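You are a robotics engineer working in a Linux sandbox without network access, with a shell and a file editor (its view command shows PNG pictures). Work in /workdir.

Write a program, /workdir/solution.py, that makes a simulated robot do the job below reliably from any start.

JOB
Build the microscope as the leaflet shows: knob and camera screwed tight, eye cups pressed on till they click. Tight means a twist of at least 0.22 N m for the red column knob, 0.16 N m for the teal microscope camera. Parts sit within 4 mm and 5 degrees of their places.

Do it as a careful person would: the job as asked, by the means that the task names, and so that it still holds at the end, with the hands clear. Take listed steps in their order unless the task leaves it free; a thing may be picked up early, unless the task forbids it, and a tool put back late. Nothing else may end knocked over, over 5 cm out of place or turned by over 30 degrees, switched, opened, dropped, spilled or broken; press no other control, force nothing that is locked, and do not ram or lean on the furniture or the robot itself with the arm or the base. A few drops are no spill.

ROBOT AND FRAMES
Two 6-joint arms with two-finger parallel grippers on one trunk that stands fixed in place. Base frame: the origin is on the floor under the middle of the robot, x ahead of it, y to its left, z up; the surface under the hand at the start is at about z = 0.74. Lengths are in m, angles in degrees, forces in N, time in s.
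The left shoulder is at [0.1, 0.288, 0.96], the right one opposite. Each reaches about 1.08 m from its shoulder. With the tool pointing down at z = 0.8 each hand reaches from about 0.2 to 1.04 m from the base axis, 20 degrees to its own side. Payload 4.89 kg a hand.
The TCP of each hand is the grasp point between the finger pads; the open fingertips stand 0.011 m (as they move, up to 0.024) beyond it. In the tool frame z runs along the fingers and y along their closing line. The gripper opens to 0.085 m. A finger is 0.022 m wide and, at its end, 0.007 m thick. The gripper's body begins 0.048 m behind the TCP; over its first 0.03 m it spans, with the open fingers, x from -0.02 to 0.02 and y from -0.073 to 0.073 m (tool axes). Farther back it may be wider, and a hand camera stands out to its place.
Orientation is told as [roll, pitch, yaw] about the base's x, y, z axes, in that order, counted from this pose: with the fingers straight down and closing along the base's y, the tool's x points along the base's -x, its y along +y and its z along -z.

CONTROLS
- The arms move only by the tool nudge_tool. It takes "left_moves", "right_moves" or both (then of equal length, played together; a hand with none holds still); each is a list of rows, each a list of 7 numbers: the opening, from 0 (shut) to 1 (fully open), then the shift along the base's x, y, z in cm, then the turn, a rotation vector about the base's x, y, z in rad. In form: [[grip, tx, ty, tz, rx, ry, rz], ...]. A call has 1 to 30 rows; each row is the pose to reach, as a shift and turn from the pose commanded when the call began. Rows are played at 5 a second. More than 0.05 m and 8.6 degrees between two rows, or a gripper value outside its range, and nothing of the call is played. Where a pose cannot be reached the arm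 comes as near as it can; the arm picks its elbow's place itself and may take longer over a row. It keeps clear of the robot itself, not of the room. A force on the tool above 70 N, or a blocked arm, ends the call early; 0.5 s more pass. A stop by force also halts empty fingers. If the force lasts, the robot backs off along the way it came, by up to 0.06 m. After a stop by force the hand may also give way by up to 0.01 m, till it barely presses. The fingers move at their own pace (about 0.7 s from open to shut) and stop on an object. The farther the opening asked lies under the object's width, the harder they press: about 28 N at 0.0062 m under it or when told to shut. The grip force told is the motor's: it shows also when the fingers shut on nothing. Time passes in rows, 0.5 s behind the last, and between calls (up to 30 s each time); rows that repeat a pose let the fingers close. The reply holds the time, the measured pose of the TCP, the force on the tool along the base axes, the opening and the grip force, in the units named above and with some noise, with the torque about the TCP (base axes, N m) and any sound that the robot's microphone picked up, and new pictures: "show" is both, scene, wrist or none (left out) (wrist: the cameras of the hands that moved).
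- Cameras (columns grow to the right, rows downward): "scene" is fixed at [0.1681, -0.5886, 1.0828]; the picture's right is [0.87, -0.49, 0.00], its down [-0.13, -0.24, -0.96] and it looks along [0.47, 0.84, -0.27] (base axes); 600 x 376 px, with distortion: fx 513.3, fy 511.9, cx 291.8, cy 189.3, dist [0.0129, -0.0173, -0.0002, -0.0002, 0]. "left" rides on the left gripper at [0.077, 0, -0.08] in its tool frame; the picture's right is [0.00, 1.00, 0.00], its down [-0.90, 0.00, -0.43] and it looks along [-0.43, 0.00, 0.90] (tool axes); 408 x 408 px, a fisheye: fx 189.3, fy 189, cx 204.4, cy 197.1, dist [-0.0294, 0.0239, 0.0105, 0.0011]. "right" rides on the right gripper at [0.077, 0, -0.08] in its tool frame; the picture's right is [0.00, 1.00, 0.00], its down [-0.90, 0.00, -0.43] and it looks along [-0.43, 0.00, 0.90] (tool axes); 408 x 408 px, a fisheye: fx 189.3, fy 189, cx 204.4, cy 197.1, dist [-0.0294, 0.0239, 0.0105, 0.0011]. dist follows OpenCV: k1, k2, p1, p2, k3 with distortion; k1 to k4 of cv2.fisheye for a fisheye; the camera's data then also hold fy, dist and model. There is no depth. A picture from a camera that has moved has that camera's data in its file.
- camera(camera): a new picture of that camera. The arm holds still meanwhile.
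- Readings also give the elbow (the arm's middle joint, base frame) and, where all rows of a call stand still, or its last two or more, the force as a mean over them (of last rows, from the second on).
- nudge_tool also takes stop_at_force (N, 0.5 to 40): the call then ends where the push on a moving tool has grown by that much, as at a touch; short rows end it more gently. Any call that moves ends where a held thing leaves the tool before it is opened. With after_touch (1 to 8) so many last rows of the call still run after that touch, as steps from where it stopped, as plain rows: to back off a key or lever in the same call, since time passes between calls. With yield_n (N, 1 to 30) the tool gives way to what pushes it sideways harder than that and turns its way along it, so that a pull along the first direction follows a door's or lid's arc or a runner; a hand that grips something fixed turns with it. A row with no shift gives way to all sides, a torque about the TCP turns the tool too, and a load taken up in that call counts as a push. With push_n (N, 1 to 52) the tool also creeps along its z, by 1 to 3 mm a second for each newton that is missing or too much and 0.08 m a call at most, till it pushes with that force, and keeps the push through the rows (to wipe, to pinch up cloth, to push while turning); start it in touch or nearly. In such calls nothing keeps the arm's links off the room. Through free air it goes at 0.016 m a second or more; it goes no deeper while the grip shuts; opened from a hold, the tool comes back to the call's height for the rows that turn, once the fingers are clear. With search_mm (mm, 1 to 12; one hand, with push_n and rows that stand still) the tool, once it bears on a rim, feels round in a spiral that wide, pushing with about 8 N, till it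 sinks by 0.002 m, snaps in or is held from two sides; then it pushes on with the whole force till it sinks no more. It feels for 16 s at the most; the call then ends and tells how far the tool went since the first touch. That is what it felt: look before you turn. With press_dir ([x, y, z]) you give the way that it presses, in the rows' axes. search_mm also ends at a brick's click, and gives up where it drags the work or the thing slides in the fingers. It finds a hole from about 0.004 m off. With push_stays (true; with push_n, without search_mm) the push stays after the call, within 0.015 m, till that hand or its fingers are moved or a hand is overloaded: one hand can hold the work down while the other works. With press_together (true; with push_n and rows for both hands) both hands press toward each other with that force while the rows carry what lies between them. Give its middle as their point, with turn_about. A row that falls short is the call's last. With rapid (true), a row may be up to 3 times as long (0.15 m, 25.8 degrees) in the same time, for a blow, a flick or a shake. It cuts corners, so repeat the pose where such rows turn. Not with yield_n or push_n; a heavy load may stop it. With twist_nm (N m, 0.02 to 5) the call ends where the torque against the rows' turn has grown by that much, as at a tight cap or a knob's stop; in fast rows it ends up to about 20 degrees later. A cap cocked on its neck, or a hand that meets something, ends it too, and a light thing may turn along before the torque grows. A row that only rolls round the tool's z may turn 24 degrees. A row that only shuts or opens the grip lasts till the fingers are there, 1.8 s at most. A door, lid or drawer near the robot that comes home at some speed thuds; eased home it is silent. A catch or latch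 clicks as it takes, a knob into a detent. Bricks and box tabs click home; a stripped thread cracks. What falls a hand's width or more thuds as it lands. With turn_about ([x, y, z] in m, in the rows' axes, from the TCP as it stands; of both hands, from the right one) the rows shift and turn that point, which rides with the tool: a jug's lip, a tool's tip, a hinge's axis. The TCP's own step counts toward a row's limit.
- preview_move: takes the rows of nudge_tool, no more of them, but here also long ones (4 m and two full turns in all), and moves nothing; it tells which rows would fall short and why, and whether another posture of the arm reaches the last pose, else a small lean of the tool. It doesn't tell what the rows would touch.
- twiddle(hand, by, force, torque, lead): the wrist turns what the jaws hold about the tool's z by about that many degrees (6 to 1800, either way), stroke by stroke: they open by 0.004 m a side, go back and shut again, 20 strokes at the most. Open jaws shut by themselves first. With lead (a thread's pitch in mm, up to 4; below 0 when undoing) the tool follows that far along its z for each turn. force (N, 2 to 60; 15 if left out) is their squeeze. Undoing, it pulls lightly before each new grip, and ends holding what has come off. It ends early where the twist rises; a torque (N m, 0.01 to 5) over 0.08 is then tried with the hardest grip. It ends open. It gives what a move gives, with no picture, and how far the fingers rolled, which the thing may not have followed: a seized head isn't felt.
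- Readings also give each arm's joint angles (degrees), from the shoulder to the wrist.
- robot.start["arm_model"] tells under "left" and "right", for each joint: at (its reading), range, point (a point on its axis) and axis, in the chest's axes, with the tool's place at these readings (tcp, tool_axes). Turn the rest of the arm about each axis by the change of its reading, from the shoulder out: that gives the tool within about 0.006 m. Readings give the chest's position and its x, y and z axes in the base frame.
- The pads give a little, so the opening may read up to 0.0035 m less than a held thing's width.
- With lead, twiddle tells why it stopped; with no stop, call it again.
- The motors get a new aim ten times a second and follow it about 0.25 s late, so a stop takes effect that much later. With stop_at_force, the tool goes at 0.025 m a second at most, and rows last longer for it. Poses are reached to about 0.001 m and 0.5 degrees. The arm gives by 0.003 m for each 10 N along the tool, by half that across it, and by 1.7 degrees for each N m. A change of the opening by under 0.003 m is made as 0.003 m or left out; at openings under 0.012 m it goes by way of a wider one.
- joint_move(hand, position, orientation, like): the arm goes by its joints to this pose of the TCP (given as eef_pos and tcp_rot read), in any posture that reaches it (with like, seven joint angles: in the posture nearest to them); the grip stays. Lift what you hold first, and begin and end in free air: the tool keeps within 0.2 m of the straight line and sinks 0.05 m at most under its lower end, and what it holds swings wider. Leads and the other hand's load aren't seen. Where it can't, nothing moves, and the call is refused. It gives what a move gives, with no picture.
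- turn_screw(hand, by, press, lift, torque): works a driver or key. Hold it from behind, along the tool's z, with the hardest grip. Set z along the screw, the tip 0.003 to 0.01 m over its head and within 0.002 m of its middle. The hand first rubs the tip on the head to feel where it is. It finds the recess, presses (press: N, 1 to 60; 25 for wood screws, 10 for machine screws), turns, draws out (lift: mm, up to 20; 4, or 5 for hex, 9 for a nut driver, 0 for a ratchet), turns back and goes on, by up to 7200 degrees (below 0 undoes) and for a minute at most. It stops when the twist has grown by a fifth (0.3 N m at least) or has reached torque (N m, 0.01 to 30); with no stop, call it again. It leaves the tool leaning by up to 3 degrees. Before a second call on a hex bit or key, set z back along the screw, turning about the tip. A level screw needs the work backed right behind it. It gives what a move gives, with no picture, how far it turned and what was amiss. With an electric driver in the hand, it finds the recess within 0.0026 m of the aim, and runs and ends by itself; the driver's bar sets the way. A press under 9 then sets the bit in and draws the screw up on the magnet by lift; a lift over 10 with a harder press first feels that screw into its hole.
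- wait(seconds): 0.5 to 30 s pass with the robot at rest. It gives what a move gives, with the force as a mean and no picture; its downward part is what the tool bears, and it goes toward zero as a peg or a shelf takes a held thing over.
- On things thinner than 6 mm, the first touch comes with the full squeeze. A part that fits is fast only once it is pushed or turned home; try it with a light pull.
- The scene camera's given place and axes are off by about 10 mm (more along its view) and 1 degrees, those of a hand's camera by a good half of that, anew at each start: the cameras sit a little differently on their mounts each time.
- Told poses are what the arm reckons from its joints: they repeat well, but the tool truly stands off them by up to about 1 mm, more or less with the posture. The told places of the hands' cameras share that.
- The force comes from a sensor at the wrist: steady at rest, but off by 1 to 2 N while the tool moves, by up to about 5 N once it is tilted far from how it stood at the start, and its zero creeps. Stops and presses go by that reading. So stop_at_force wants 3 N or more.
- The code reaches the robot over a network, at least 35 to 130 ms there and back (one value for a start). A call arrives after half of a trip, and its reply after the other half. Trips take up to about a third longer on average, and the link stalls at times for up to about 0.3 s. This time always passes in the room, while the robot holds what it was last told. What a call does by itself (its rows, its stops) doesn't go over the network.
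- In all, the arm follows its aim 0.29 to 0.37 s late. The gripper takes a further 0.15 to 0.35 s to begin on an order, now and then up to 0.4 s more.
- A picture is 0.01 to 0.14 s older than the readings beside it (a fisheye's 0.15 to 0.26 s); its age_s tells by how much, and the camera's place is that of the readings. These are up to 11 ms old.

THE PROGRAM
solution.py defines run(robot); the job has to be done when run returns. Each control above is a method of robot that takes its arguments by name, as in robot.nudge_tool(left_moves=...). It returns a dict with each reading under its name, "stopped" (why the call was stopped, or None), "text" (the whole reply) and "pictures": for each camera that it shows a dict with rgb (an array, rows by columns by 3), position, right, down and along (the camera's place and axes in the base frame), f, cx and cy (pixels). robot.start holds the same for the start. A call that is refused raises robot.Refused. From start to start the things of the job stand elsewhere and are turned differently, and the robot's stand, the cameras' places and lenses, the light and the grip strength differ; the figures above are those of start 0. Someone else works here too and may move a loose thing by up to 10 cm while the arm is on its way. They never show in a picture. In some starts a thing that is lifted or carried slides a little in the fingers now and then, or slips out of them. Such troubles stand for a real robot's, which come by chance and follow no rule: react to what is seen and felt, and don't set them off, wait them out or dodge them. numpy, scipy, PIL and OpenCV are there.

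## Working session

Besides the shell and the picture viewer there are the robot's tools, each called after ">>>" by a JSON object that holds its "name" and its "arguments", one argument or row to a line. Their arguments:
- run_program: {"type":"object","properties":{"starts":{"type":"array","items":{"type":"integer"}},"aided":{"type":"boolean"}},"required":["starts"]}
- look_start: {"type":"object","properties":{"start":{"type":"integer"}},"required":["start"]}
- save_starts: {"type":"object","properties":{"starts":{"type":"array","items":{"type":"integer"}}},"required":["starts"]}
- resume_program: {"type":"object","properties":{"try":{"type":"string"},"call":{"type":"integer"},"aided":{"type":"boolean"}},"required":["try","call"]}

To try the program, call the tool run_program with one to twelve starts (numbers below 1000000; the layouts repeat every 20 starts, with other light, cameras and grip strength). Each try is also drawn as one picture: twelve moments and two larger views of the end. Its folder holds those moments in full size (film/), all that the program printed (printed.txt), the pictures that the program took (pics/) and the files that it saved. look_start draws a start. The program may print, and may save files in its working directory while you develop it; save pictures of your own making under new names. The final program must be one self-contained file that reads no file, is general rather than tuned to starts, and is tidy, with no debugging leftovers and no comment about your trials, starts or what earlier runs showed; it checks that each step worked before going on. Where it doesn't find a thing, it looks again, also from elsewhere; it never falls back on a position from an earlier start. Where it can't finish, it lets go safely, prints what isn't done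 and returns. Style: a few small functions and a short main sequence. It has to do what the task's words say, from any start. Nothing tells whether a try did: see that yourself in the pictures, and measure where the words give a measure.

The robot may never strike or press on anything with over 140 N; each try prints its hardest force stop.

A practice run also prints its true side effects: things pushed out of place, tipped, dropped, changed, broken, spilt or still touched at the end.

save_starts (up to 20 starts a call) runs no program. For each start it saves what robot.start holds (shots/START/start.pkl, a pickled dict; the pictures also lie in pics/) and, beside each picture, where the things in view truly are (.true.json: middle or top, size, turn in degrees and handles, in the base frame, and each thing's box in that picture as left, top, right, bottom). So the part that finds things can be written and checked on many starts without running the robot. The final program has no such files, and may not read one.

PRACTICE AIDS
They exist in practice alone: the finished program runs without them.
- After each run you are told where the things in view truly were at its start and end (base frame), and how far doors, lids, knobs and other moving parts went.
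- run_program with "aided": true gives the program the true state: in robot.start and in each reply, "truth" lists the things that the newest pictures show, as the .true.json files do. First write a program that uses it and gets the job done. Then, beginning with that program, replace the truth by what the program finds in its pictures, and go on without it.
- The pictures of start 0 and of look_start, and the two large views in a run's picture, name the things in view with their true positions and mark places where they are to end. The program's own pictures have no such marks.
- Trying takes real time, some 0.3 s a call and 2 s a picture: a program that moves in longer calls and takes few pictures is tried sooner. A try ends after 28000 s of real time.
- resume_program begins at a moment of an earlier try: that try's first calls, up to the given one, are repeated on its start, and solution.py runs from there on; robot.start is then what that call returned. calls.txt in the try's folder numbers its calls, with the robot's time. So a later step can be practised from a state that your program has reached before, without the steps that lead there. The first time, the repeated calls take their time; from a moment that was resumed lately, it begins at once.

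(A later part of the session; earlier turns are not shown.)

```bash
cd /workdir && cat src/m3_arm.py src/m4_world.py
```

```text
# ---------------------------------------------------------------- the arms

# The arm's links are taken to be this much thicker than they are.
SLEEVE = 13
LOST = "left the tool"


def tip_length(opening):
    """How far the fingertips stand beyond the TCP."""
    return np.sqrt(57.5 ** 2 - (opening / 2 - 5.5) ** 2) - 33


def balls(start, end, radius, count):
    return np.append(start, radius) + np.arange(count)[:, None] / max(1, count - 1) * np.append(np.subtract(end, start), 0)


@functools.lru_cache(200)
def hand_balls(opening):
    """Balls (x, y, z, radius) that fill the gripper and its camera, in the tool frame."""
    y, tip = opening / 2, tip_length(opening)
    half = [balls((-8, y + 3.5, tip - 3.5), (8, y + 3.5, tip - 3.5), 3.5, 4),
            balls((20, 0, -95), (20, 8, -95), 15, 1), balls((0, 22, -90), (0, 22, -115), 20, 2)]
    for x in (-1, 1):
        half += [balls((5 * x, y + 7, tip - 12), (5 * x, y + 7, tip - 40), 7, 5),
                 balls((9 * x, y + 24, tip - 45), (9 * x, 58, -75), 11, 4),
                 balls((9 * x, y + 9, tip - 46), (9 * x, 14, -70), 9, 4),
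                 balls((9 * x, 8, -59), (9 * x, 44, -84), 11, 3)]
    half += [balls((-44, 8, -94), (-44, 8, -108), 13, 2)]
    middle = [balls((45, 0, -102), (85, 0, -98), 20, 4), balls((0, 0, -120), (0, 0, -150), 39, 2)]
    return np.vstack(half + [np.vstack(half) * [1, -1, 1, 1]] + middle)


def hand_at(pose, opening):
    hand = hand_balls(opening)
    return np.column_stack([apply(pose, hand[:, :3]), hand[:, 3]])


class Arm:
    """One arm with its camera. Its posture is (azimuth, reach, height, pitch, swing, roll)."""

    def __init__(self, robot, name):
        self.robot, self.name, self.reply = robot, name, robot.start
        self.side = 1 if name == "left" else -1
        self.shoulder = np.array([60.0, 420 * self.side, 960])
        self.mount, self.opening = np.zeros(6), 85.0
        self.load = self.hold = self.grasp = self.source = self.berth = None

    def read(self, key):
        return np.array(self.reply[f"{self.name}_{key}"])

    @property
    def pose(self):
        pose = shift(*1000 * self.read("eef_pos"))
        pose[:3, :3] = Rotation.from_euler("xyz", self.read("tcp_rot"), degrees=True).as_matrix()
        return pose @ DOWN

    @property
    def width(self):
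        return 1000 * self.read("gripper_width")

    def posture(self, pose):
        x, y, z = pose[:3, 3] - 242 * pose[:3, 2] - self.shoulder
        ahead = np.sqrt(max(x * x + y * y - 134 ** 2, 1))
        azimuth = np.degrees(np.arctan2(y, x) + self.side * np.arctan2(134, ahead))
        m = turn("z", -azimuth) @ pose @ DOWN
        pitch, swing, roll = np.arctan2(m[0, 2], m[2, 2]), -np.arcsin(m[1, 2]), np.arctan2(m[1, 0], m[1, 1])
        return np.r_[azimuth, ahead - 100 * np.cos(pitch), z + 100 * np.sin(pitch), np.degrees([pitch, swing, roll])]

    def links(self, posture):
        """The poses of the shoulder, the wrist's first joint, its middle and the tool."""
        azimuth, reach, height, pitch, swing, roll = posture
        shoulder = shift(*self.shoulder) @ turn("z", azimuth)
        wrist = shoulder @ shift(reach, 0, height) @ turn("y", pitch)
        middle = wrist @ shift(100, -134 * self.side) @ turn("x", swing)
        return shoulder, wrist, middle, middle @ turn("z", roll) @ DOWN @ shift(z=242)

    def pose_of(self, posture):
        return self.links(posture)[-1]

    @staticmethod
    def reaches(posture):
        _, reach, height, pitch, swing, roll = posture
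        return (190 < np.hypot(reach, height) < 808 and reach > 110 and -95 < pitch < 50
                and abs(swing) < 65 and abs(roll) < 168)

    def arm_balls(self, posture):
        shoulder, wrist, middle, _ = self.links(posture)
        span = np.hypot(*posture[1:3])
        rise = np.arctan2(posture[2], posture[1]) + np.arccos(min(1, (425 ** 2 + span ** 2 - 392 ** 2) / (850 * span)))
        elbow, inward = 425 * np.array([np.cos(rise), 0, np.sin(rise)]), np.array([0, -self.side, 0])
        return np.vstack([balls(*apply(shoulder, np.array([138 * inward, elbow + 138 * inward])), 60 + SLEEVE, 8),
                          balls(apply(shoulder, elbow), wrist[:3, 3], 48 + SLEEVE, 10),
                          balls(*apply(wrist, np.outer([-10, 134], inward)), 48 + SLEEVE, 5),
                          balls(*apply(middle, np.array([[-100, 0, 0], [-50, 0, 0]])), 45 + SLEEVE, 2),
                          balls(*apply(middle, np.array([[0, 0, 20], [0, 0, -60]])), 43 + SLEEVE, 4)])

    def body(self, pose, opening):
        """Balls that fill the arm and its hand at a pose."""
        return np.vstack([self.arm_balls(self.posture(pose)), hand_at(pose, opening)])

    def look(self):
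        return View(self, self.robot.camera(camera=self.name)["pictures"][self.name])

    def has_load(self):
        """Whether the fingers' opening and a picture both show the load in the hand."""
        if self.width < self.grasp.width - 5:
            return False
        load = Thing(self.load.name, self.pose @ self.hold)
        log("has load", locate(Thing(load.name, load.pose), [self.look()], [], (2, 1, 3, 0, 0, 0), (4, 2.5, 1.5), self.pose))  #D
        return locate(load, [self.look()], [], (2, 1, 3, 0, 0, 0), (4, 2.5, 1.5), self.pose).share > 0.35

    def send(self, steps, **options):
        """Play shifts and turns from the present pose; tell why the arm stopped, if it did."""
        rows = [[self.opening / 85, *(step[:3] / 10), *np.radians(step[3:])] for step in steps]
        self.reply = self.robot.nudge_tool(**{f"{self.name}_moves": np.array(rows).tolist()}, **options)
        if self.reply["stopped"] and not options: log("STOPPED", heard(self), self.width)  #D
        if "thud" in self.reply["text"] or "crack" in self.reply["text"] or "leant" in self.reply["text"]: log("HEARD", heard(self), self.posture(self.pose))  #D
        if self.load and (self.width < 2 or LOST in self.reply["text"]) and not self.has_load():
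            part, self.load = self.load, None
            part.pose, part.missing = shift(*(self.pose @ self.hold)[:2, 3], TABLE), True
            raise Trouble(f"the {part.name} slipped out of the hand")
        return self.reply["stopped"]

    def play(self, poses, **options):
        """Go through poses that lie a row apart, till something stops the arm. A light grip may seem lost, and hold."""
        while poses:
            stopped = self.send([difference(self.pose, pose) for pose in poses[:30]], **options)
            if stopped and LOST not in self.reply["text"]:
                return stopped
            ways = [norm(difference(self.pose, pose) * [1, 1, 1, 6, 6, 6]) for pose in poses[:30]]
            poses = poses[np.argmin(ways) if stopped else 30:]
        return None

    def sweep(self, postures):
        """Poses a row apart along a line through postures."""
        poses = [self.pose_of(postures[0])]
        for start, end in zip(postures, postures[1:]):
            fine = [self.pose_of(posture) for posture in np.linspace(start, end, 7)]
            steps = np.array([difference(a, b) for a, b in zip(fine, fine[1:])])
            count = int(6 * max(norm(steps[:, :3], axis=1).max() / 42, norm(steps[:, 3:], axis=1).max() / 7.5)) + 1
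            poses += [self.pose_of(posture) for posture in np.linspace(start, end, count + 1)[1:]]
        return poses[1:]


# ---------------------------------------------------------------- the room, and ways through it

def box(low, high):
    low, high = np.array(low, float), np.array(high, float)
    return [Prism(rect(*(high - low)[:2], 0, *(high + low)[:2] / 2), low[2], high[2], "")]


class World:
    """The arms, the room and the things that have been found."""

    def __init__(self, robot):
        self.robot, self.arms = robot, [Arm(robot, "left"), Arm(robot, "right")]
        self.views = [View(arm, robot.start["pictures"][arm.name]) for arm in self.arms]
        self.things, self.built, self.confirmed, self.tried = [], [], set(), []
        self.place_room(30)

    def place_room(self, doubt):
        """The bench stands in a corner; the side wall in front of it carries a cabinet."""
        self.bench = find_bench(self.views)
        walls = (box((-1500, -doubt, -900), (900, 300, 1500)) + box((700 - doubt, -1800, -900), (900, 0, 1500))
                 + box((-900, -175 - doubt, 290), (-335, 0, 630)))
        self.room = [Thing("bench", self.bench, box((0, -1500, -60), (700, 0, 0))), Thing("walls", self.bench, walls),
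                     Thing("stand", SAME, box((-60, -530, 700), (165, 530, 800)))]
        for arm in self.arms:
            folded = [arm.pose_of([azimuth * arm.side, 270, 440, 0, 0, 0]) for azimuth in range(30, -70, -10)]
            arm.berth = max(folded, key=lambda pose: min(25, *self.clearance(arm, [pose])))

    def other(self, arm):
        return self.arms[arm is self.arms[0]]

    def named(self, name):
        return [thing for thing in self.things if thing.name == name]

    def gap(self, balls, ignore=(), least=30.0):
        """The least distance between some balls and the things round them, up to a limit."""
        middle = balls[:, :3].mean(0)
        span = (norm(balls[:, :3] - middle, axis=1) + balls[:, 3]).max()
        for thing in self.room + self.things:
            if thing in ignore or norm(middle - thing.pose[:3, 3]) > span + thing.radius + least:
                continue
            near = balls[norm(balls[:, :3] - thing.pose[:3, 3], axis=1) < thing.radius + balls[:, 3] + least]
            if len(near):
                least = min(least, (distance(thing.shape, apply(inv(thing.pose), near[:, :3])) - near[:, 3]).min())
        return least

    def clearance(self, arm, poses):
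        """How close the arm's links, and its hand with the load, come to anything at these poses."""
        bodies = [arm.body(pose, max(arm.width, arm.opening)) for pose in poses]
        if arm.load:
            bodies += [at_height(apply(pose @ arm.hold, arm.load.points[::2]), 1) for pose in poses]
        bodies = np.vstack(bodies)
        return np.array([self.gap(bodies[which], [arm.load]) for which in (bodies[:, 3] > 45, bodies[:, 3] <= 45)])

    def crowding(self, arm, poses, their_pose):
        """The least distance from the other arm at these poses."""
        mine, theirs = np.vstack([arm.body(pose, 85) for pose in poses]), self.other(arm).body(their_pose, 85)
        theirs, mine = theirs[theirs[:, 3] > 10], mine[mine[:, 3] > 10]
        return (norm(mine[:, None, :3] - theirs[:, :3], axis=2) - mine[:, None, 3] - theirs[:, 3]).min()

    def route(self, arm, goal):
        """Poses that lead clear of everything to the goal, or None."""
        ends = arm.posture(arm.pose), arm.posture(goal)
        margins, best = self.clearance(arm, [arm.pose, goal]) - 1, (0, None)
        lifts = [[raised(arm, end, z, reach) for end in ends]
                 for reach in (800, 550, 380) for z in (900, 970, 1040, 1110, 1180)] + [[]]
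        for vias in lifts if arm.reaches(ends[1]) else ():
            poses = arm.sweep([ends[0], *vias, ends[1]])
            gaps = self.clearance(arm, poses)
            spare = (gaps.clip(None, 15) - margins.clip(None, [-4, 4])).min()
            roomy = (gaps > margins.clip(None, 15)).all()
            if (roomy or spare > best[0]) and self.crowding(arm, poses[::-2], self.other(arm).pose) > 20:
                best = spare + 1, poses
                if roomy:
                    break
        return best[1]

    def go(self, arm, goal):
        poses = self.route(arm, goal)
        if not poses:
            self.park(self.other(arm))
            poses = self.route(arm, goal)
        if not poses:
            raise Trouble(f"the {arm.name} arm has no free way")
        stopped = arm.play(poses + [goal] * 2)
        if stopped or norm(difference(arm.pose, goal)) > 8:
            raise Trouble(f"the {arm.name} arm did not get there ({stopped})")

    def park(self, arm):
        """Fold an arm up, as far to its own side as the room allows."""
        if norm(difference(arm.pose, arm.berth)) > 10:
            arm.play(self.route(arm, arm.berth))

    def inspect(self, view):
        """Mark the loose things that a picture does not show where they were."""
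        for thing in set(self.things[2:]) - {*self.built, *self.confirmed, view.arm.load}:
            if norm(thing.pose[:3, 3] - view.pose[:3, 3]) < 420 and in_sight(view, thing, self.things) > 0.5:
                trial = Thing(thing.name, thing.pose)
                share = locate(trial, [view], set(self.things) - {thing}, (2, 2, 0, 0, 0, 3), (3, 1.5)).share
                if share < 0.3 and not thing.missing: log("MISSING", thing.name, share); snap(self, view, "missing")  #D
                thing.missing |= share < 0.3


def raised(arm, posture, z, reach):
    """The posture with the tool at least that high and the arm stretched no farther than that."""
    height = min(posture[2] + max(0, z - arm.pose_of(posture)[2, 3]), 620)
    return np.r_[posture[0], min(posture[1], reach, np.sqrt(795 ** 2 - height ** 2)), height, posture[3:]]


# ---------------------------------------------------------------- looking round

LEANS = [(0, -22, 0), (65, 8, -12), (140, 0, 15), (35, 20, 0), (-50, -8, 18), (-120, 10, -15)]
CLOSE_LEANS = [(0, -10, 0), (90, 0, 10), (160, 0, 0), (-90, 0, -10)]
SEARCH_ORDER = ["base", "heat pad", "focus arm", "ring light", "zoom body", "head", "board holder", "knob", "camera",
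                "jaw", "jaw", "long spacer", "eyepiece", "eyepiece", "short spacer", "adapter", "eye cup", "eye cup"]


def glance(world, arm, spot, lean):
    """A picture from about that spot, with the hand leant by (roll, pitch, swing); None if there is no way."""
    azimuth = arm.posture(shift(*spot) @ DOWN)[0]
    attitude = turn("z", azimuth) @ turn("y", lean[1]) @ turn("x", lean[2]) @ turn("z", lean[0]) @ DOWN
    middle = apply(world.bench, np.array([100, -520, 0]))
    pulls = [(middle - spot) * [1, 1, 0], (arm.shoulder - spot) * [1, 1, 0]]
    shifts = [a * pulls[0] + b * pulls[1] for a in np.linspace(0, 1, 11) for b in np.linspace(0, 0.4, 11)]
    for goal in (shift(*(spot + pull)) @ attitude for pull in sorted(shifts, key=norm)):
        if arm.reaches(arm.posture(goal)) and (world.clearance(arm, [goal]) > [10, 20]).all():
            with contextlib.suppress(Trouble):
                world.go(arm, goal)
                return arm.look()
            break
    return None


def tour(world):
    """Pictures of the whole bench, taken with both hands."""
    spots, views = apply(world.bench, np.c_[[130, 340] * 6, np.linspace(-150, -850, 12), [260] * 12]), []
    for arm, share in zip(world.arms[::-1], (spots[6:], spots[5::-1])):
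        world.park(world.other(arm))
        views += filter(None, (glance(world, arm, spot, lean) for spot, lean in zip(share, LEANS)))
    return views


def circle(world, place, radius):
    """Pictures from all round a place."""
    arm = min(world.arms, key=lambda arm: norm(arm.shoulder - place) - 150 * (arm is world.builder))
    world.park(world.other(arm))
    spots = place + radius * np.array([[0, 1, 0], [-1, 0, 0], [0, -1, 0], [1, 0, 0]])
    return list(filter(None, (glance(world, arm, spot, lean) for spot, lean in zip(spots, CLOSE_LEANS))))


def above(thing):
    return apply(thing.pose, thing.points.mean(0)) * [1, 1, 0] + [0, 0, TABLE + 230]


def search(world, thing, views, place, half):
    """The best match for a thing, however it may lie or lean, on the bench round a place; and the thing there."""
    built = world.built if thing in world.built else []
    others = [other for other in world.things if other not in (thing, *built) and not other.missing]
    chart = Chart(views, world.bench, place, half + thing.radius)
    results = [(*chart.find(thing.name, others, rest), rest) for rest in ([SAME] if built else rests(thing.name))]
    results.sort(key=lambda result: -result[0])
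    if results[0][0] < 0.25 and not built:
        results += [chart.find(thing.name, others, rest, True) for _, _, rest in results[:2]]
    match, pose, *_ = max(results, key=lambda result: result[0])
    log("again", thing.name, np.array([r[0] for r in results]), pose[:3, 3], slant(pose), difference(thing.pose, pose)); [snap(world, v, "again") for v in views[-4:]]  #D
    return match, Thing(thing.name, pose)


def find_again(world, thing):
    """Look for a thing round its last place, farther round, and then all over the bench."""
    group, scale = (world.built, 0.6) if thing in world.built else ([thing], 1)
    place, views = above(thing), []
    for radius, least in (0, 0.27), (120, 0.24), (250, 0.22), (900, 0.2):
        views += circle(world, place, radius) if radius < 900 else tour(world)
        match, found = search(world, thing, views, place, 130 + radius)
        if 0.17 < match / scale < 0.42 and norm(above(found) - place) + radius > 70:
            views += circle(world, above(found), 0)
            match, found = search(world, thing, views, place, 130 + radius)
        if match / scale > least:
            move = found.pose @ inv(thing.pose)
            for each in group:
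                each.pose = move @ each.pose
            for view in views:
                turn_by_hole(view, thing)
                world.inspect(view)
            return True
    return False


def survey(world):
    """Look the bench over with both hands, calibrate their cameras and find all the things."""
    unknown = box((0, -1500, 0), (700, 0, 205)) + box((470, -1500, 0), (700, 0, 320))
    world.room.append(Thing("unknown", world.bench, unknown))
    world.views += tour(world)
    for arm in world.arms:
        calibrate(arm, [view for view in world.views if view.arm is arm])
    world.place_room(0)
    chart = Chart(world.views, world.bench, world.bench[:3, 3], 1100)
    for name in ("leaflet", "power supply"):
        world.things.append(Thing(name, next(chart.guesses(front_probes(name)))[1]))
    for name in SEARCH_ORDER:
        match, pose = chart.find(name, world.things)
        log("found", name, match, pose)  #D
        world.things.append(Thing(name, pose))
        world.things[-1].missing = match < 0.24
    world.built = world.named("base")
    world.builder = min(world.arms, key=lambda arm: norm(arm.shoulder - world.built[0].pose[:3, 3]))
    world.views += circle(world, apply(world.built[0].pose, np.array([0, -20, 250])), 0)
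    match = adjust(world.builder, world.views, world.things[2:], world.things[2:])
    log("adjust", match.share, world.builder.mount)  #D
    adjust(world.other(world.builder), world.views, [], world.things[2:])
```

```bash
cd /workdir && cat src/m5_plan.py src/m7_main.py src/dev.py src/d_main.py
```

```text
# ---------------------------------------------------------------- choosing grasps

TILTS = (0, 10, -10, 20, -20, 30, -30, 40, -40, 50, -50)
BACK, ROUGH, LIFT = 85, 10, shift(z=40)

# Where the pads go (x, y and their lowest z), the turns of the closing line from the part's y, the width, a handicap,
# the hand's tilts, and how much wider it opens. A rough grip only serves to move a part on the bench.
Grip = namedtuple("Grip", "x y low yaws width cost tilts ajar", defaults=(0, TILTS, 12))
GRIPS = {
    "heat pad": [Grip(x, 0, 1.5, [0], 50, abs(x) / 20) for x in (0, -20, 20)],
    "board holder": [Grip(0, 0, 2, [0], 50), Grip(0, 0, 4, [90], 39.3, 4, ajar=6)],
    "jaw": [Grip(0, 0, 14, [90], 16), Grip(0, 0, 14.5, [0], 40, 0.5), Grip(0, 0, 2, [0], 40, ROUGH, ())],
    "long spacer": [Grip(0, 0, 20, [0], 36)],
    "short spacer": [Grip(0, 0, 5, [0], 36)],
    "ring light": [Grip(0, y, 1.5, [90, 270], 28.2, abs(y - 18) / 10) for y in (10, 18, 26)]
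    + [Grip(0, 63, 8, [90, 270], 40, 3), Grip(0, 63, 11.5, [0, 180], 40, 4)],
    "focus arm": [Grip(0, 56, 26, [90, 270], 44), Grip(0, 26, 22, [90, 270], 72.6, 1),
                  Grip(0, 45, 24, [0, 180], 73.8, 4)],
    "knob": [Grip(0, 0, 3, [0], 33.6)],
    "zoom body": [Grip(0, 0, 50, [0], 56), Grip(0, 0, 44, [90], 69.5, 1)],
    "head": [Grip(0, 22, 7, [90, 270], 56), Grip(0, 23.3, 32, range(0, 360, 30), 30, 3),
             Grip(0, 7.2, 4, [0, 180], 64, ROUGH, ())],
    "eyepiece": [Grip(0, 0, 23, [0], 30)],
    "eye cup": [Grip(0, 0, 4, [0], 33.8)],
    "adapter": [Grip(0, 0, 23, [0], 30.3)],
    "camera": [Grip(0, 0, 23, [0], 37.8)],
}
Grasp = namedtuple("Grasp", "cost tool tilt width ajar")
Hold = namedtuple("Hold", "cost arm grasp pose")
Plan = namedtuple("Plan", "cost arm grasp part source target ferry")
NO_PLAN = Plan(np.inf, *[None] * 6)


def cheapest(*options):
    return min(options, key=lambda option: option[0])


@functools.cache
def grasps(name, fallen):
    """The tool's poses in a part's frame. A fallen part may be taken from any side."""
    found = []
    for grip in GRIPS[name]:
        tip, ajar = tip_length(grip.width), min(85, grip.width + grip.ajar)
        for tilt, yaw in itertools.product(grip.tilts, grip.yaws):
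            height = grip.low + 11 * abs(np.sin(np.radians(tilt))) + 6 * np.cos(np.radians(tilt))
            tool = shift(grip.x, grip.y, height) @ turn("z", yaw) @ turn("y", tilt) @ DOWN @ shift(z=6 - tip)
            found.append(Grasp(grip.cost + abs(tilt) / 10, tool, tilt, grip.width, ajar))
        for tilt, yaw, depth in itertools.product(range(-165, 181, 15) if fallen else (), grip.yaws, (7, 0)):
            tool = shift(grip.x, grip.y, grip.low + 6) @ turn("z", yaw) @ turn("y", tilt) @ DOWN @ shift(z=depth - tip)
            found.append(Grasp(ROUGH + grip.cost % ROUGH + 2 * (depth == 0), tool, tilt, grip.width, ajar))
    hands = [np.vstack([hand_at(grasp.tool @ shift(z=-z), grasp.ajar) for z in (0, 15, 35, 60)]) for grasp in found]
    return [grasp for grasp, hand in zip(found, hands) if (distance(SHAPES[name], hand[:, :3]) - hand[:, 3]).min() > 1.5]


def strain(arm, pose, grasp, lift):
    """How awkward it is to hold a part at a pose, lift it and draw back from it; infinite if out of reach."""
    tool = pose @ grasp.tool
    lean = 180 - slant(tool)
    postures = np.array([arm.posture(each) for each in (tool, lift @ tool, tool @ shift(z=-BACK))]) if lean < 82 else []
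    if lean >= 82 or not all(map(arm.reaches, postures)):
        return np.inf
    stretch, roll = np.hypot(*postures[:, 1:3].T).max(), np.abs(postures[:, 5]).max()
    return max(0, stretch - 780) / 15 + (roll / 150) ** 2 + (grasp.cost >= ROUGH) * (lean / 40) ** 2


def tightness(world, arm, part, pose, grasp, lift):
    """How tight it is for the hand to come, grip and lift there; infinite if it would touch something."""
    tool, back = pose @ grasp.tool, pose @ grasp.tool @ shift(z=-BACK)
    if world.gap(hand_at(tool, grasp.ajar), [part], 1) < 0.8:
        return np.inf
    balls = np.vstack([arm.body(tool @ shift(z=-z), grasp.ajar) for z in (0, 15, 35, 60, BACK)]
                      + [arm.body(shift(*k * lift[:3, 3]) @ tool, grasp.width) for k in np.linspace(0, 1, 4)])
    bare = balls - np.outer(balls[:, 3] > 45, [0, 0, 0, SLEEVE])
    if world.gap(bare, [part], 1) < 0.8:
        return np.inf
    for each in balls, bare:
        each[each[:, 3] < 8, :3] += 8 * lift[:3, 3] / norm(lift[:3, 3])
    tries = sum(other is arm and norm(difference(tool, tried)) < 15 for other, tried in world.tried)
    if world.gap(bare, [part], 3) < 2.5 or world.crowding(arm, [lift @ tool, back], world.other(arm).berth) < 25:
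        return np.inf
    return (10 - world.gap(balls, [part], 10)) ** 2 / 20 + tries * (tries - 1) / 2


def stance(world, arm, part, pose, grasp, lift):
    """The cost and the pose of the turn of a symmetric part that suits the arm best."""
    best = np.inf, None
    for cost, twin in sorted(((strain(arm, twin, grasp, lift), twin) for twin in twins(part.name, pose)), key=lambda o: o[0]):
        if cost < best[0] - 0.1:
            best = cheapest(best, (cost + askew(twin, grasp) + tightness(world, arm, part, twin, grasp, lift), twin))
    return best


def askew(pose, grasp):
    """A handicap for fingers that would not close level on a fallen part."""
    return (slant(pose) > 45) * 20 * (pose @ grasp.tool)[2, 1] ** 2


def holds(world, part, pose, lift):
    """The ways for either arm to hold a part at a pose, best first."""
    found = []
    for arm, grasp in itertools.product(world.arms, grasps(part.name, slant(pose) > 45)):
        cost, twin = stance(world, arm, part, pose, grasp, lift)
        found.append(Hold(cost + grasp.cost + 2 * (arm is not world.builder), arm, grasp, twin))
    return sorted((hold for hold in found if hold.cost < np.inf), key=lambda hold: hold.cost)


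def best_at(world, part, options, pose, limit=np.inf):
    """The best of some holds that serves at a pose on the bench too: the cost of both, the hold and that pose."""
    best = limit, None, None
    for hold in options:
        if hold.cost < best[0]:
            cost, twin = stance(world, hold.arm, part, pose, hold.grasp, LIFT)
            best = cheapest(best, (hold.cost + cost, hold, twin))
    return best


def free_spots(world, part, rest):
    """Poses on the bench with room round them for the part to lie that way, the roomiest first."""
    spots = []
    for x, y in itertools.product(range(70, 400, 30), range(-780, -100, 30)):
        for yaw in range(0, period_of(part.name, rest), 45):
            pose = world.bench @ shift(x, y) @ turn("z", yaw) @ rest
            points = apply(pose, part.points[::3])
            gap = world.gap(at_height(points, 0), [part, world.room[0]], 60)
            if gap > 18 and apply(inv(world.bench), points)[:, 0].min() > 25:
                spots.append((norm(pose[:3, 3] - part.pose[:3, 3]) / 100 - min(gap, 30) - gap / 15, pose))
    return [pose for _, pose in sorted(spots, key=lambda spot: spot[0])]


def plan_ferry(world, part, pickings, fittings, best):
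    """A way to stand a part up on a spot from where it can be fitted, if that is better than the best plan so far."""
    for count, spot in enumerate(free_spots(world, part, SAME) if pickings else ()):
        if best.cost < pickings[0].cost + fittings[0].cost + 2 + count / 25:
            break
        onward = best_at(world, part, fittings, spot, best.cost - pickings[0].cost - 2)[0] + 2
        cost, picking, target = best_at(world, part, pickings, spot, best.cost - onward) if onward < np.inf else [None] * 3
        if picking:
            best = Plan(cost + onward, picking.arm, picking.grasp, part, picking.pose, target, True)
    return best


def plan_turnover(world, part, pickings):
    """A way to lay a fallen part on its side, such that it can be stood up from there."""
    sides = [rest for rest in rests(part.name) if abs(rest[2, 2]) < 0.5]
    spots = [free_spots(world, part, rest)[:60] for rest in sides]
    for spot in itertools.chain(*zip(*spots)):
        cost, picking, target = best_at(world, part, pickings, spot)
        raisings = holds(world, part, spot, LIFT) if picking else []
        if any(best_at(world, part, raisings, shift(*spot[:2, 3], TABLE) @ turn("z", yaw))[1] for yaw in (0, 90, 180, 270)):
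            return Plan(cost + 100, picking.arm, picking.grasp, part, picking.pose, target, True)
    return NO_PLAN


def make_plan(world, part, seat, lift, upright):
    """The best way to bring a part to its seat, or else to a spot from where that can be done."""
    fittings = [hold for hold in holds(world, part, seat, shift(*lift * seat[:3, 2])) if not (upright and hold.grasp.tilt)]
    cost, fitting, source = best_at(world, part, fittings, part.pose)
    best = Plan(cost, fitting.arm, fitting.grasp, part, source, fitting.pose, False) if fitting else NO_PLAN
    if fittings and cost > fittings[0].cost + 3:
        pickings = holds(world, part, part.pose, LIFT)
        best = plan_ferry(world, part, pickings, fittings, best)
        if pickings and not best.arm and slant(part.pose) > 45:
            best = plan_turnover(world, part, pickings)
    return best


def plan_clearing(world, part, seat, lift, upright):
    """A way to move aside a neighbour that keeps the hand from a part."""
    middle, loose = apply(part.pose, part.points.mean(0)), set(world.things[2:]) - {part, *world.built}
    for other in sorted(loose, key=lambda other: norm(other.pose[:3, 3] - middle))[:4]:
        pose, other.pose = other.pose, SAME
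        helps = make_plan(world, part, seat, lift, upright).arm
        other.pose = pose
        pickings = holds(world, other, pose, LIFT) if helps else []
        for spot in free_spots(world, other, SAME) if pickings else ():
            cost, picking, target = best_at(world, other, pickings, spot) if norm(spot[:3, 3] - middle) > 200 else [None] * 3
            if picking:
                return Plan(cost, picking.arm, picking.grasp, other, picking.pose, target, True)
    return NO_PLAN


def touches(world, part):
    """The ways for either arm to set its shut fingertips on top of a part, best first."""
    points, found = apply(part.pose, part.points), []
    top = points[points[:, 2] > points[:, 2].max() - 2]
    spots = 0.25 * top.mean(0) + 0.75 * top[::len(top) // 8 + 1]
    for arm, spot, yaw, tilt in itertools.product(world.arms, spots, range(0, 360, 15), (-45, -30, 0, 30, 45)):
        tip = shift(11 * np.sign(tilt), 0, -tip_length(0))
        grasp = Grasp(0, inv(part.pose) @ shift(*spot) @ turn("z", yaw) @ turn("y", tilt) @ DOWN @ tip, tilt, 0, 0)
        found.append(Hold(burden(world, arm, part, part.pose, grasp) + abs(tilt) / 30, arm, grasp, part.pose))
    return sorted((hold for hold in found if hold.cost < np.inf), key=lambda hold: hold.cost)


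def burden(world, arm, part, pose, grasp):
    cost = strain(arm, pose, grasp, LIFT)
    return cost + tightness(world, arm, part, pose, grasp, LIFT) if cost < np.inf else cost


def plan_drag(world, part, *_):
    """A way to draw a part that no hand can grip to a nearer or roomier place."""
    points, ways = apply(part.pose, part.points), []
    for length, angle in itertools.product((70, 100, 130), range(0, 360, 20)):
        way = length * turn("z", angle)[:3, 0]
        gaps = [world.gap(at_height(points + k * way, 0), [part, world.room[0]], 40) for k in np.linspace(0, 1, 8)]
        if min(gaps) > min(gaps[0], 10) - 1 and apply(inv(world.bench), points + way)[:, 0].min() > 25:
            far = min(norm(arm.shoulder - points.mean(0) - way) for arm in world.arms)
            ways.append((max(far, 850) - gaps[-1], way))
    for (_, way), touch in itertools.product(sorted(ways, key=lambda way: way[0]), touches(world, part)[:40]):
        if all(burden(world, touch.arm, part, shift(*k * way) @ part.pose, touch.grasp) < np.inf for k in (1, 0.7, 0.35)):
            return Plan(touch.cost, touch.arm, touch.grasp, part, part.pose, shift(*way) @ part.pose, True)
    return NO_PLAN


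# ---------------------------------------------------------------- the job

def clear_off(world):
    """Put down what the hands hold, and draw them away."""
    for arm in world.arms:
        with contextlib.suppress(Trouble):
            if arm.load:
                set_down(world, arm, arm.source)
        with contextlib.suppress(Trouble):
            world.park(arm)


def run(robot):
    world = World(robot)
    try:
        survey(world)
        for step in STEPS:
            build(world, step)
        print("The microscope is built.")
    except (Defeat, Trouble, robot.Refused) as reason:
        print(f"Stopped, as {reason}. Not fitted:", ", ".join(step.part for step in STEPS[max(0, len(world.built) - 1):]))
    clear_off(world)


import pickle, time, traceback, base64, os
_LOG = open("log.txt", "w")
_SNAPS = []
class Counting:
    def __init__(self, robot, n=0):
        self._r, self.n, self.start, self.Refused, self.last = robot, n, robot.start, robot.Refused, robot.start
    def __getattr__(self, k):
        f = getattr(self._r, k)
        def call(**a):
            self.n += 1
            r = f(**a)
            if "time" in r: self.last = r
            if r.get("sound") or r.get("sounds"): log("SOUND", r.get("sound"), r.get("sounds"))
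            return r
        return call
_R = None
def fmt(a):
    if isinstance(a, np.ndarray):
        if a.shape == (4, 4): a = difference(SAME, a)
        return "[" + " ".join(f"{v:.2f}" for v in a.ravel()) + "]"
    return f"{a:.2f}" if isinstance(a, (float, np.floating)) else str(a)
def log(*a):
    print(f"{_R.n:4d} {_R.last.get('time', 0):6.1f}", *map(fmt, a), file=_LOG, flush=True)
def feel(arm):
    return np.r_[arm.read("ft_force"), arm.read("torque")]
def heard(arm):
    L = [l for l in arm.reply["text"].splitlines() if not l.startswith(("left_", "right_", "chest", "time", "left joints", "right joints"))]
    return " | ".join(l[:110] for l in L).replace("the force on the tool changed by as much as was asked; the commanded pose now ","F")
def state(world):
    T = world.things
    return dict(bench=world.bench, room=[(t.name, t.pose, [tuple(p) for p in t.shape]) for t in world.room],
                things=[(t.name, t.pose) for t in T], built=[T.index(t) for t in world.built],
                missing=[i for i, t in enumerate(T) if t.missing], grasps=[(a.grasp and tuple(a.grasp), a.source) for a in world.arms],
                builder=world.arms.index(world.builder),
                arms=[(a.mount, a.opening, T.index(a.load) if a.load else None, a.hold) for a in world.arms])
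def restore(robot, s):
    w = World.__new__(World)
    w.confirmed, w.tried = set(), []
    w.robot, w.arms, w.views, w.bench = robot, [Arm(robot, "left"), Arm(robot, "right")], [], s["bench"]
    w.room = [Thing(n, p, [Prism(*q) for q in sh]) for n, p, sh in s["room"]]
    w.things = [Thing(n, p) for n, p in s["things"]]
    for i in s.get("missing", ()): w.things[i].missing = True
    for a, (g, source) in zip(w.arms, s.get("grasps", ())): a.grasp, a.source = g and Grasp(*g), source
    w.built, w.builder = [w.things[i] for i in s["built"]], w.arms[s["builder"]]
    for a, t in zip(w.arms, s["arms"]):
        a.mount, a.opening, load, a.hold = t[0], *t[-3:]
        a.load = None if load is None else w.things[load]
    for a in w.arms: a.berth = max([a.pose_of([z * a.side, 270, 440, 0, 0, 0]) for z in range(30, -70, -10)], key=lambda p: min(25, w.gap(a.body(p, 85))))
    return w
def snap(world, view, tag):
    _SNAPS.append(dict(tag=tag, n=_R.n, picture=view.lens, hand=view.arm.name, tool=view.tool, width=view.width,
                       state=state(world), truth=_R.last.get("truth")))
def checkpoint(world, tag):
    pickle.dump(state(world), open(f"state_{_R.n}.pkl", "wb"))
    log("CHECKPOINT", tag)
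def dev_run(robot, body, resume=None):
    global _R
    resume = min(resume, key=lambda r: abs(r[0] - robot.start["time"]))[1:] if resume and robot.start["time"] > 0 else None
    _R = Counting(robot, resume[0] if resume else 0)
    world = restore(_R, pickle.loads(base64.b64decode(resume[1]))) if resume else None
    try:
        body(_R, world)
    except Exception:
        log(traceback.format_exc())
        print(traceback.format_exc()[-500:])
    pickle.dump(_SNAPS, open("snaps.pkl", "wb"))
    print("calls", _R.n, "cpu", round(time.process_time()), "MB", __import__("resource").getrusage(0).ru_maxrss // 1024)
def body(robot, world):
    if world is None:
        world = World(robot)
        survey(world)
        pickle.dump([dict(v.lens, hand=v.arm.name, tool=v.tool, width=v.width) for v in world.views], open("views.pkl", "wb"))
    for step in STEPS[len(world.built) - 1:LAST]:
        build(world, step)
    checkpoint(world, "end")
    if LAST == 17:
        clear_off(world)
def run(robot):
    dev_run(robot, body, RESUME)
```

```bash
cd /workdir && cat src/m6_task.py
```

```text
# ---------------------------------------------------------------- taking and carrying parts

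def line(start, end, step):
    """Poses from one pose to another, no more than a step apart, with a rest at the end."""
    gap, origin = difference(start, end), start[:3, 3]
    count = int(max(norm(gap[:3]) / step, norm(gap[3:]) / 5)) + 1
    return [shift(*origin) @ motion(gap * min(1, k / count)) @ shift(*-origin) @ start for k in range(1, count + 2)]


def slide(arm, goal, step=20, **options):
    return arm.play(line(arm.pose, goal, step), **options)


def grip(arm, opening):
    arm.opening = opening
    arm.play([arm.pose] * 2)


def see_part(world, view, part):
    """Fit a part on the bench to a close view; mark it as missing if it matches badly, or better somewhere near."""
    others = [other for other in world.things if other is not part]
    match = locate(part, [view], others)
    part.missing = match.share < 0.36
    if slant(part.pose) < 1:
        chart = Chart([view], world.bench, part.pose[:3, 3], 60)
        rival = Thing(part.name, next(chart.guesses(probes_of(part.name, SAME), others, period_of(part.name, SAME)))[1])
        count = locate(rival, [view], others).count
        part.missing |= count > (2 if part in world.confirmed else 1.3) * match.count
        log("rival", count, match.count, difference(part.pose, rival.pose))  #D
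    return match


def approach(world, plan):
    """Check a part and its neighbours from close by; tell the tool's pose for the grasp."""
    arm, grasp, part = plan.arm, plan.grasp, plan.part
    part.pose, arm.opening, arm.grasp = plan.source, grasp.ajar, grasp
    world.go(arm, part.pose @ grasp.tool @ shift(z=-BACK))
    view = arm.look()
    match = see_part(world, view, part)
    log("before grasp", match.share, difference(plan.source, part.pose)); snap(world, view, "pre")  #D
    if part in world.confirmed and match.share < 0.36:
        part.pose, part.missing = plan.source, match.share < 0.2
    world.inspect(view)
    if any(thing.missing for thing in world.things) or turn_by_hole(view, part):
        raise Trouble("something is not as it was")
    slide(arm, part.pose @ grasp.tool @ shift(z=20 - BACK))
    return part.pose @ grasp.tool


def drag(world, plan):
    """Draw a part along the bench under the shut fingertips."""
    arm, tool = plan.arm, approach(world, plan)
    slide(arm, shift(z=8) @ tool, stop_at_force=6)
    slide(arm, shift(z=-6) @ tool, 2, stop_at_force=4)
    log("touch", difference(tool, arm.pose), feel(arm))  #D
    slide(arm, shift(*(plan.target - plan.source)[:3, 3]) @ arm.pose, 6, push_n=7, press_dir=[0, 0, -1])
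    log("dragged", difference(tool, arm.pose), feel(arm), heard(arm))  #D
    slide(arm, LIFT @ arm.pose)
    plan.part.pose, plan.part.missing = plan.target, True


def take(world, plan):
    arm, grasp, part, tool = plan.arm, plan.grasp, plan.part, approach(world, plan)
    blocked = slide(arm, tool, stop_at_force=6)
    if not blocked:
        grip(arm, SQUEEZE.get(part.name, 0))
    log("gripped", blocked, arm.width, arm.read("grip_force"), feel(arm), difference(arm.pose, tool))  #D
    if blocked or abs(arm.width - grasp.width) > 3.8:
        grip(arm, grasp.ajar)
        slide(arm, tool @ shift(z=-BACK))
        part.missing = True
        raise Trouble(f"the hand did not get hold of the {part.name}")
    arm.load, arm.hold, arm.source = part, inv(arm.pose) @ part.pose, part.pose


def see_hold(arm, view):
    """Find how the load sits in the hand: as it was gripped, unless a slid pose matches clearly better."""
    part, gripped = arm.load, arm.pose @ arm.hold
    slid = Thing(part.name, gripped)
    starts = [arm.pose @ shift(z=z) @ turn("y", tilt) @ arm.hold for z, tilt in ((0, 0), (6, 0), (0, 8), (0, -8))]
    loose = refit(slid, [view], [], starts, (3, 1, 5, 1, 6, 1), (6, 4, 3, 2, 1.5), arm.pose)
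    firm = refit(part, [view], [], [gripped], (2, 1, 0, 0, 0, 0), (3, 2, 1.5), arm.pose)
    log("hold", firm.share, firm.count, difference(SAME, inv(arm.pose) @ part.pose @ inv(arm.hold))[:2], "loose", loose.share, loose.count, difference(SAME, inv(arm.pose) @ slid.pose @ inv(arm.hold)), arm.width, "SLID" * bool(loose.count > 1.3 * firm.count))  #D
    if loose.count > 1.3 * firm.count:
        part.pose = slid.pose
    arm.hold = inv(arm.pose) @ part.pose


def height(arm, seat):
    return (inv(seat) @ arm.pose @ arm.hold)[2, 3]


def lower(arm, seat, z, step, force):
    """Move the load along its seat's axis to a height, or till it bears; tell the height that it got to."""
    slide(arm, shift(*(z - height(arm, seat)) * seat[:3, 2]) @ arm.pose, step, stop_at_force=force)
    log("lower", z, "at", difference(SAME, inv(seat) @ arm.pose @ arm.hold), feel(arm), heard(arm)[:30])  #D
    return height(arm, seat)


def release(arm, opening):
    part, arm.load = arm.load, None
    part.pose = arm.pose @ arm.hold
    grip(arm, opening)
    slide(arm, arm.pose @ shift(z=-BACK))


def set_down(world, arm, spot):
    """Put the load on the bench."""
    part = arm.load
    world.go(arm, LIFT @ spot @ inv(arm.hold))
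    view = arm.look()
    see_hold(arm, view)
    snap(world, view, "carry")  #D
    slide(arm, shift(z=18) @ spot @ inv(arm.hold))
    slide(arm, shift(z=-8) @ spot @ inv(arm.hold), 2, stop_at_force=4)
    log("lowered", difference(spot, arm.pose @ arm.hold), feel(arm))  #D
    release(arm, arm.grasp.ajar)
    part.pose, view = spot, arm.look()
    match = see_part(world, view, part)
    log("set down", match.share, part.missing, difference(spot, part.pose)); snap(world, view, "down")  #D


# ---------------------------------------------------------------- fitting parts

# A part, the part that takes it, its seat in that one's frame, and how deep it goes in.
Step = namedtuple("Step", "part host seat depth")
STEPS = [Step("heat pad", "base", shift(0, -35, 18), 17), Step("board holder", "base", shift(0, -35, 26), 9),
         *pair(lambda s: Step("jaw", "board holder", shift(28 * s), 12)),
         Step("long spacer", "base", shift(0, 75, 48), 140), Step("ring light", "base", shift(0, 12, 88), 100),
         Step("focus arm", "base", shift(0, 15, 116), 72), Step("short spacer", "base", shift(0, 75, 166), 22),
         Step("knob", "base", shift(0, 75, 188), 12), Step("zoom body", "focus arm", shift(0, -50, -15), 33),
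         Step("head", "zoom body", shift(0, -5.3, 74.3), 10),
         *pair(lambda s: Step("eyepiece", "head", tube_mouth(s) @ shift(z=-20), 20)),
         *[Step("eye cup", "eyepiece", shift(z=43), 6)] * 2,
         Step("adapter", "head", shift(0, 23.3, 31.5), 20), Step("camera", "adapter", shift(z=37.3), 6)]
HOVER = 16

# The opening to hold a soft part with, so that it stays round.
SQUEEZE = {"eye cup": 31.5}

# The twist that counts as tight, the twist to stop at, the push to turn with, and how much deeper to grip for that.
# The adapter is loose in its tube: only a firm push, with the camera deep in the hand, keeps it from turning along.
Thread = namedtuple("Thread", "tight limit push sink")
THREADS = {"knob": Thread(0.27, 0.33, 3, 0), "camera": Thread(0.19, 0.21, 38, 30)}


def aim(world, arm, host, seat, depth):
    """Bring the load over its seat, by what the camera shows of both; tell the seat's pose."""
    world.go(arm, host.pose @ seat @ shift(z=depth + HOVER) @ inv(arm.hold))
    view, base = arm.look(), world.built[0]
    before = host.pose  #D
    see_hold(arm, view)
    match = locate(base, [view], world.things, (2, 2, 0, 0, 0, 1), (3, 2, 1.5), riders=world.built)
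    log("stack", match.share, difference(SAME, inv(before) @ host.pose)); snap(world, view, "hover")  #D
    if match.share < 0.2 and base not in world.confirmed:
        base.missing = True
        raise Trouble("the microscope is not where it was")
    if host is not base:
        match = locate(host, [view], world.things, (0.5, 0.5, 0, 0, 0, 0.5), (2, 1.5), host.pose)
        log("host", match.share, difference(SAME, inv(before) @ host.pose))  #D
    for z in depth + HOVER - 2, depth + 2:
        slide(arm, host.pose @ seat @ shift(z=z) @ inv(arm.hold), 6)
    return host.pose @ seat


def insert(arm, seat, depth):
    """Slide the load home, feeling round wherever it catches."""
    level = depth
    for _ in range(3):
        if level > 24:
            lower(arm, seat, level - 4, 1, 8)
        if lower(arm, seat, -3, 1 if level < 24 else 3, 8) < 2.4:
            return True
        arm.play([arm.pose] * 3, push_n=8, search_mm=3, press_dir=(-seat[:3, 2]).tolist())
        level = height(arm, seat)
        log("search", difference(SAME, inv(seat) @ arm.pose @ arm.hold), feel(arm), heard(arm))  #D
    return level < np.clip(depth / 3, 4, 10)


def roll(arm, degrees, step, **options):
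    """Turn the hand about its own axis, clockwise as seen from behind it."""
    angles = np.linspace(0, degrees, int(abs(degrees) / step) + 2)[1:]
    return arm.send([np.r_[0, 0, 0, arm.pose[:3, 2] * angle] for angle in angles], **options)


def regrip(arm, seat, sink):
    """Open the hand, turn it back by whole quarter turns and grip again, that much deeper than at first."""
    level, above = max(0.5, height(arm, seat)), (seat @ arm.grasp.tool)[:3, 3]
    grip(arm, 62)
    slide(arm, shift(*above + [0, 0, level] - arm.pose[:3, 3]) @ arm.pose)
    roll(arm, -90 * ((165 - arm.posture(arm.pose)[5]) // 90), 22)
    slide(arm, shift(*above + [0, 0, level - sink] - arm.pose[:3, 3]) @ arm.pose)
    grip(arm, 0)
    arm.hold = shift(z=-sink) @ inv(arm.grasp.tool)


def screw(arm, seat, thread):
    """Run the load down its thread stroke by stroke, and tighten it."""
    lower(arm, seat, -1, 1, 4)
    push, stopped = 3, None
    for stroke in range(24):
        zero, room = arm.read("torque")[2], min(arm.posture(arm.pose)[5] + 160, 330)
        if stopped:
            stopped = roll(arm, 32, 2.5, push_n=push, twist_nm=thread.limit)
            twist = abs(arm.read("torque")[2] - zero)
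            log("tighten", twist, height(arm, seat), arm.posture(arm.pose)[5], feel(arm), arm.width, heard(arm)[:60])  #D
            if (stopped or twist > thread.tight) and height(arm, seat) < 3:
                return True
            stopped = twist > 0.12
        else:
            stopped = roll(arm, room, 12, push_n=push, twist_nm=0.15)
            log("stroke", difference(SAME, inv(seat) @ arm.pose @ arm.hold)[:3], arm.posture(arm.pose)[5], feel(arm), arm.width, heard(arm)[:60])  #D
        push = thread.push if stroke else 3
        regrip(arm, seat, thread.sink if stroke else 0)
    return False


def square_up(world, arm, seat):
    """Turn the camera, with the adapter under it, till its socket lies as in the leaflet."""
    regrip(arm, seat, 0)
    view, socket = arm.look(), Thing("socket", arm.pose @ arm.hold)
    snap(world, view, "socket")  #D
    match = refit(socket, [view], [], [socket.pose, socket.pose @ turn("z", 90)], (2, 2, 0, 0, 0, 0), (3, 2))
    log("socket", match.share, difference(world.built[0].pose, socket.pose))  #D
    roll(arm, difference(world.built[0].pose, socket.pose)[5] % 180, 8)


def press(arm, seat):
    """Press an eye cup on with a fingertip on either side of its rim, till it snaps."""
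    start, axis, lean = arm.pose, seat[:3, 2], arm.pose[:3, 0] @ seat[:3, 2]
    touch = shift(*seat[:3, 3] + 15.8 * axis - start[:3, 3]) @ start @ shift(11 * np.sign(lean.round(1)), 0, -tip_length(26))
    arm.opening = 26
    slide(arm, touch @ shift(z=-30))
    slide(arm, shift(*6 * axis) @ touch)
    snapped = False
    for force in (20, 28, 35):
        slide(arm, shift(*-14 * axis) @ touch, 1.5, stop_at_force=force)
        log("press", force, (inv(seat) @ arm.pose)[:3, 3] - (inv(seat) @ touch)[:3, 3], feel(arm))  #D
        if snapped := "snap" in arm.reply["text"]:
            break
        slide(arm, shift(*3 * axis) @ touch)
    slide(arm, start)
    return snapped


def look_at_seat(world, views, part, seat):
    """The pose of a part on its seat, if the pictures show it there, though perhaps only loosely."""
    start = seat @ turn("z", difference(SAME, inv(seat) @ part.pose)[5])
    trial, others = Thing(part.name, start), set(world.things) - {part}
    match = refit(trial, views, others, [start, start @ shift(z=6)], (1, 1, 3, 2, 2, 2), (4, 3, 2, 1.5), start)
    log("on seat", len(views), match.share, difference(SAME, inv(start) @ trial.pose))  #D
    return trial.pose if match.share > (0.36 if len(views) == 1 else 0.28) else None


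def sits_right(world, views, part, seat):
    pose = look_at_seat(world, views, part, seat)
    return pose is not None and (inv(seat) @ pose)[2, 3] < 5 and slant(inv(seat) @ pose) < 4.5


def seat_views(world, step, seat):
    return circle(world, seat[:3, 3] + [0, 0, step.depth + 110], 0)


def fit_load(world, arm, step, seat):
    """Put the load that hovers over its seat home, let go of it and look whether it stays."""
    part = arm.load
    if part.name in THREADS:
        if not screw(arm, seat, THREADS[part.name]):
            release(arm, arm.grasp.ajar)
            raise Defeat(f"the {part.name} did not get tight")
        if part.name == "camera":
            square_up(world, arm, seat)
    elif not (lower(arm, seat, -1, 1, 6) < 3.5 if part.name == "eye cup" else insert(arm, seat, step.depth)):
        lower(arm, seat, step.depth + HOVER, 4, 15)
        raise Trouble(f"the {part.name} did not go in")
    release(arm, arm.grasp.ajar)
    if part.name == "eye cup" and not press(arm, seat):
        log("NO SNAP")  #D
        print("An eye cup was pressed on, but not heard to click.")
    part.pose, views = shift(*seat[:3, 3] - part.pose[:3, 3]) @ part.pose, [arm.look()]
    snap(world, views[0], "post")  #D
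    if not sits_right(world, views, part, seat) and not sits_right(world, views + seat_views(world, step, seat), part, seat):
        part.missing = True
        raise Trouble(f"the {part.name} does not sit right")
    before = part.pose  #D
    match = locate(part, views, world.things, (1, 1, 0.3, 0.5, 0.5, 1), (3, 2, 1.5), part.pose)
    log("released", match.share, difference(SAME, inv(before) @ part.pose))  #D
    world.built.append(part)
    world.inspect(views[0])


def host_of(world, step):
    hosts = [thing for thing in world.built if thing.name == step.host]
    host = hosts[sum(thing.name == step.part for thing in world.built) % len(hosts)]
    if FOLDS.get(host.name) == 2 and abs(difference(host.pose, world.built[0].pose)[5]) > 90:
        host.pose = host.pose @ turn("z", 180)
    return host


def is_at(part, seat, depth):
    x, y, z = (inv(seat) @ part.pose)[:3, 3]
    return np.hypot(x, y) < 5 and -5 < z < depth + 4


def choose(world, step, seat):
    """The plan for a step; a part that is on its seat already comes first."""
    parts = [part for part in world.named(step.part) if part not in world.built]
    parts = [part for part in parts if is_at(part, seat, step.depth)] or parts
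    for planner in make_plan, plan_clearing, plan_drag:
        plan = cheapest(*(planner(world, part, seat, step.depth + HOVER, part.name in THREADS) for part in parts))
        if plan.arm:
            log("plan", plan.cost, plan.arm.name, plan.part.name, difference(DOWN, plan.grasp.tool), plan.grasp.width, "FERRY" * plan.ferry, slant(plan.source), slant(plan.target))  #D
            return plan
    raise Defeat(f"the {step.part} is out of reach")


def carry_out(world, step, plan, host):
    """Fit a step's part, or bring a part to a better spot."""
    if not plan.grasp.width:
        return drag(world, plan)
    take(world, plan)
    if is_at(plan.part, plan.target, step.depth) and not plan.ferry:
        return fit_load(world, plan.arm, step, plan.target)
    slide(plan.arm, LIFT @ plan.arm.pose)
    if plan.ferry:
        return set_down(world, plan.arm, plan.target)
    return fit_load(world, plan.arm, step, aim(world, plan.arm, host, inv(host.pose) @ plan.target, step.depth))


def tidy(world, step, seat):
    """Put back what a hand still holds, free the hands and find what is missing."""
    for arm in world.arms:
        if arm.load:
            set_down(world, arm, arm.source)
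        elif arm.grasp and world.clearance(arm, [arm.pose])[1] < 2:
            grip(arm, arm.grasp.ajar)
            slide(arm, arm.pose @ shift(z=-BACK))
    while thing := next((thing for thing in world.things if thing.missing), None):
        thing.missing, wanted = False, thing.name == step.part
        world.confirmed.add(thing)
        near = wanted and norm((thing.pose - seat)[:2, 3]) < 60
        if near and (pose := look_at_seat(world, seat_views(world, step, seat), thing, seat)) is not None:
            thing.pose = pose
        elif not find_again(world, thing) and wanted:
            raise Defeat(f"the {thing.name} is not to be found")


def build(world, step):
    """Do one step of the leaflet, in several attempts if need be."""
    count, world.confirmed, world.tried = len(world.built), set(), []
    for _ in range(14):
        checkpoint(world, "==== " + step.part)  #D
        try:
            tidy(world, step, host_of(world, step).pose @ step.seat)
            host = host_of(world, step)
            plan = choose(world, step, host.pose @ step.seat)
            world.tried += [(plan.arm, pose @ plan.grasp.tool) for pose in (plan.source, plan.target)]
            carry_out(world, step, plan, host)
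        except Trouble as trouble:
            log("TROUBLE", trouble)  #D
            print(f"{step.part}: {trouble}")
        if len(world.built) > count:
            return
    raise Defeat(f"the {step.part} could not be fitted")
```

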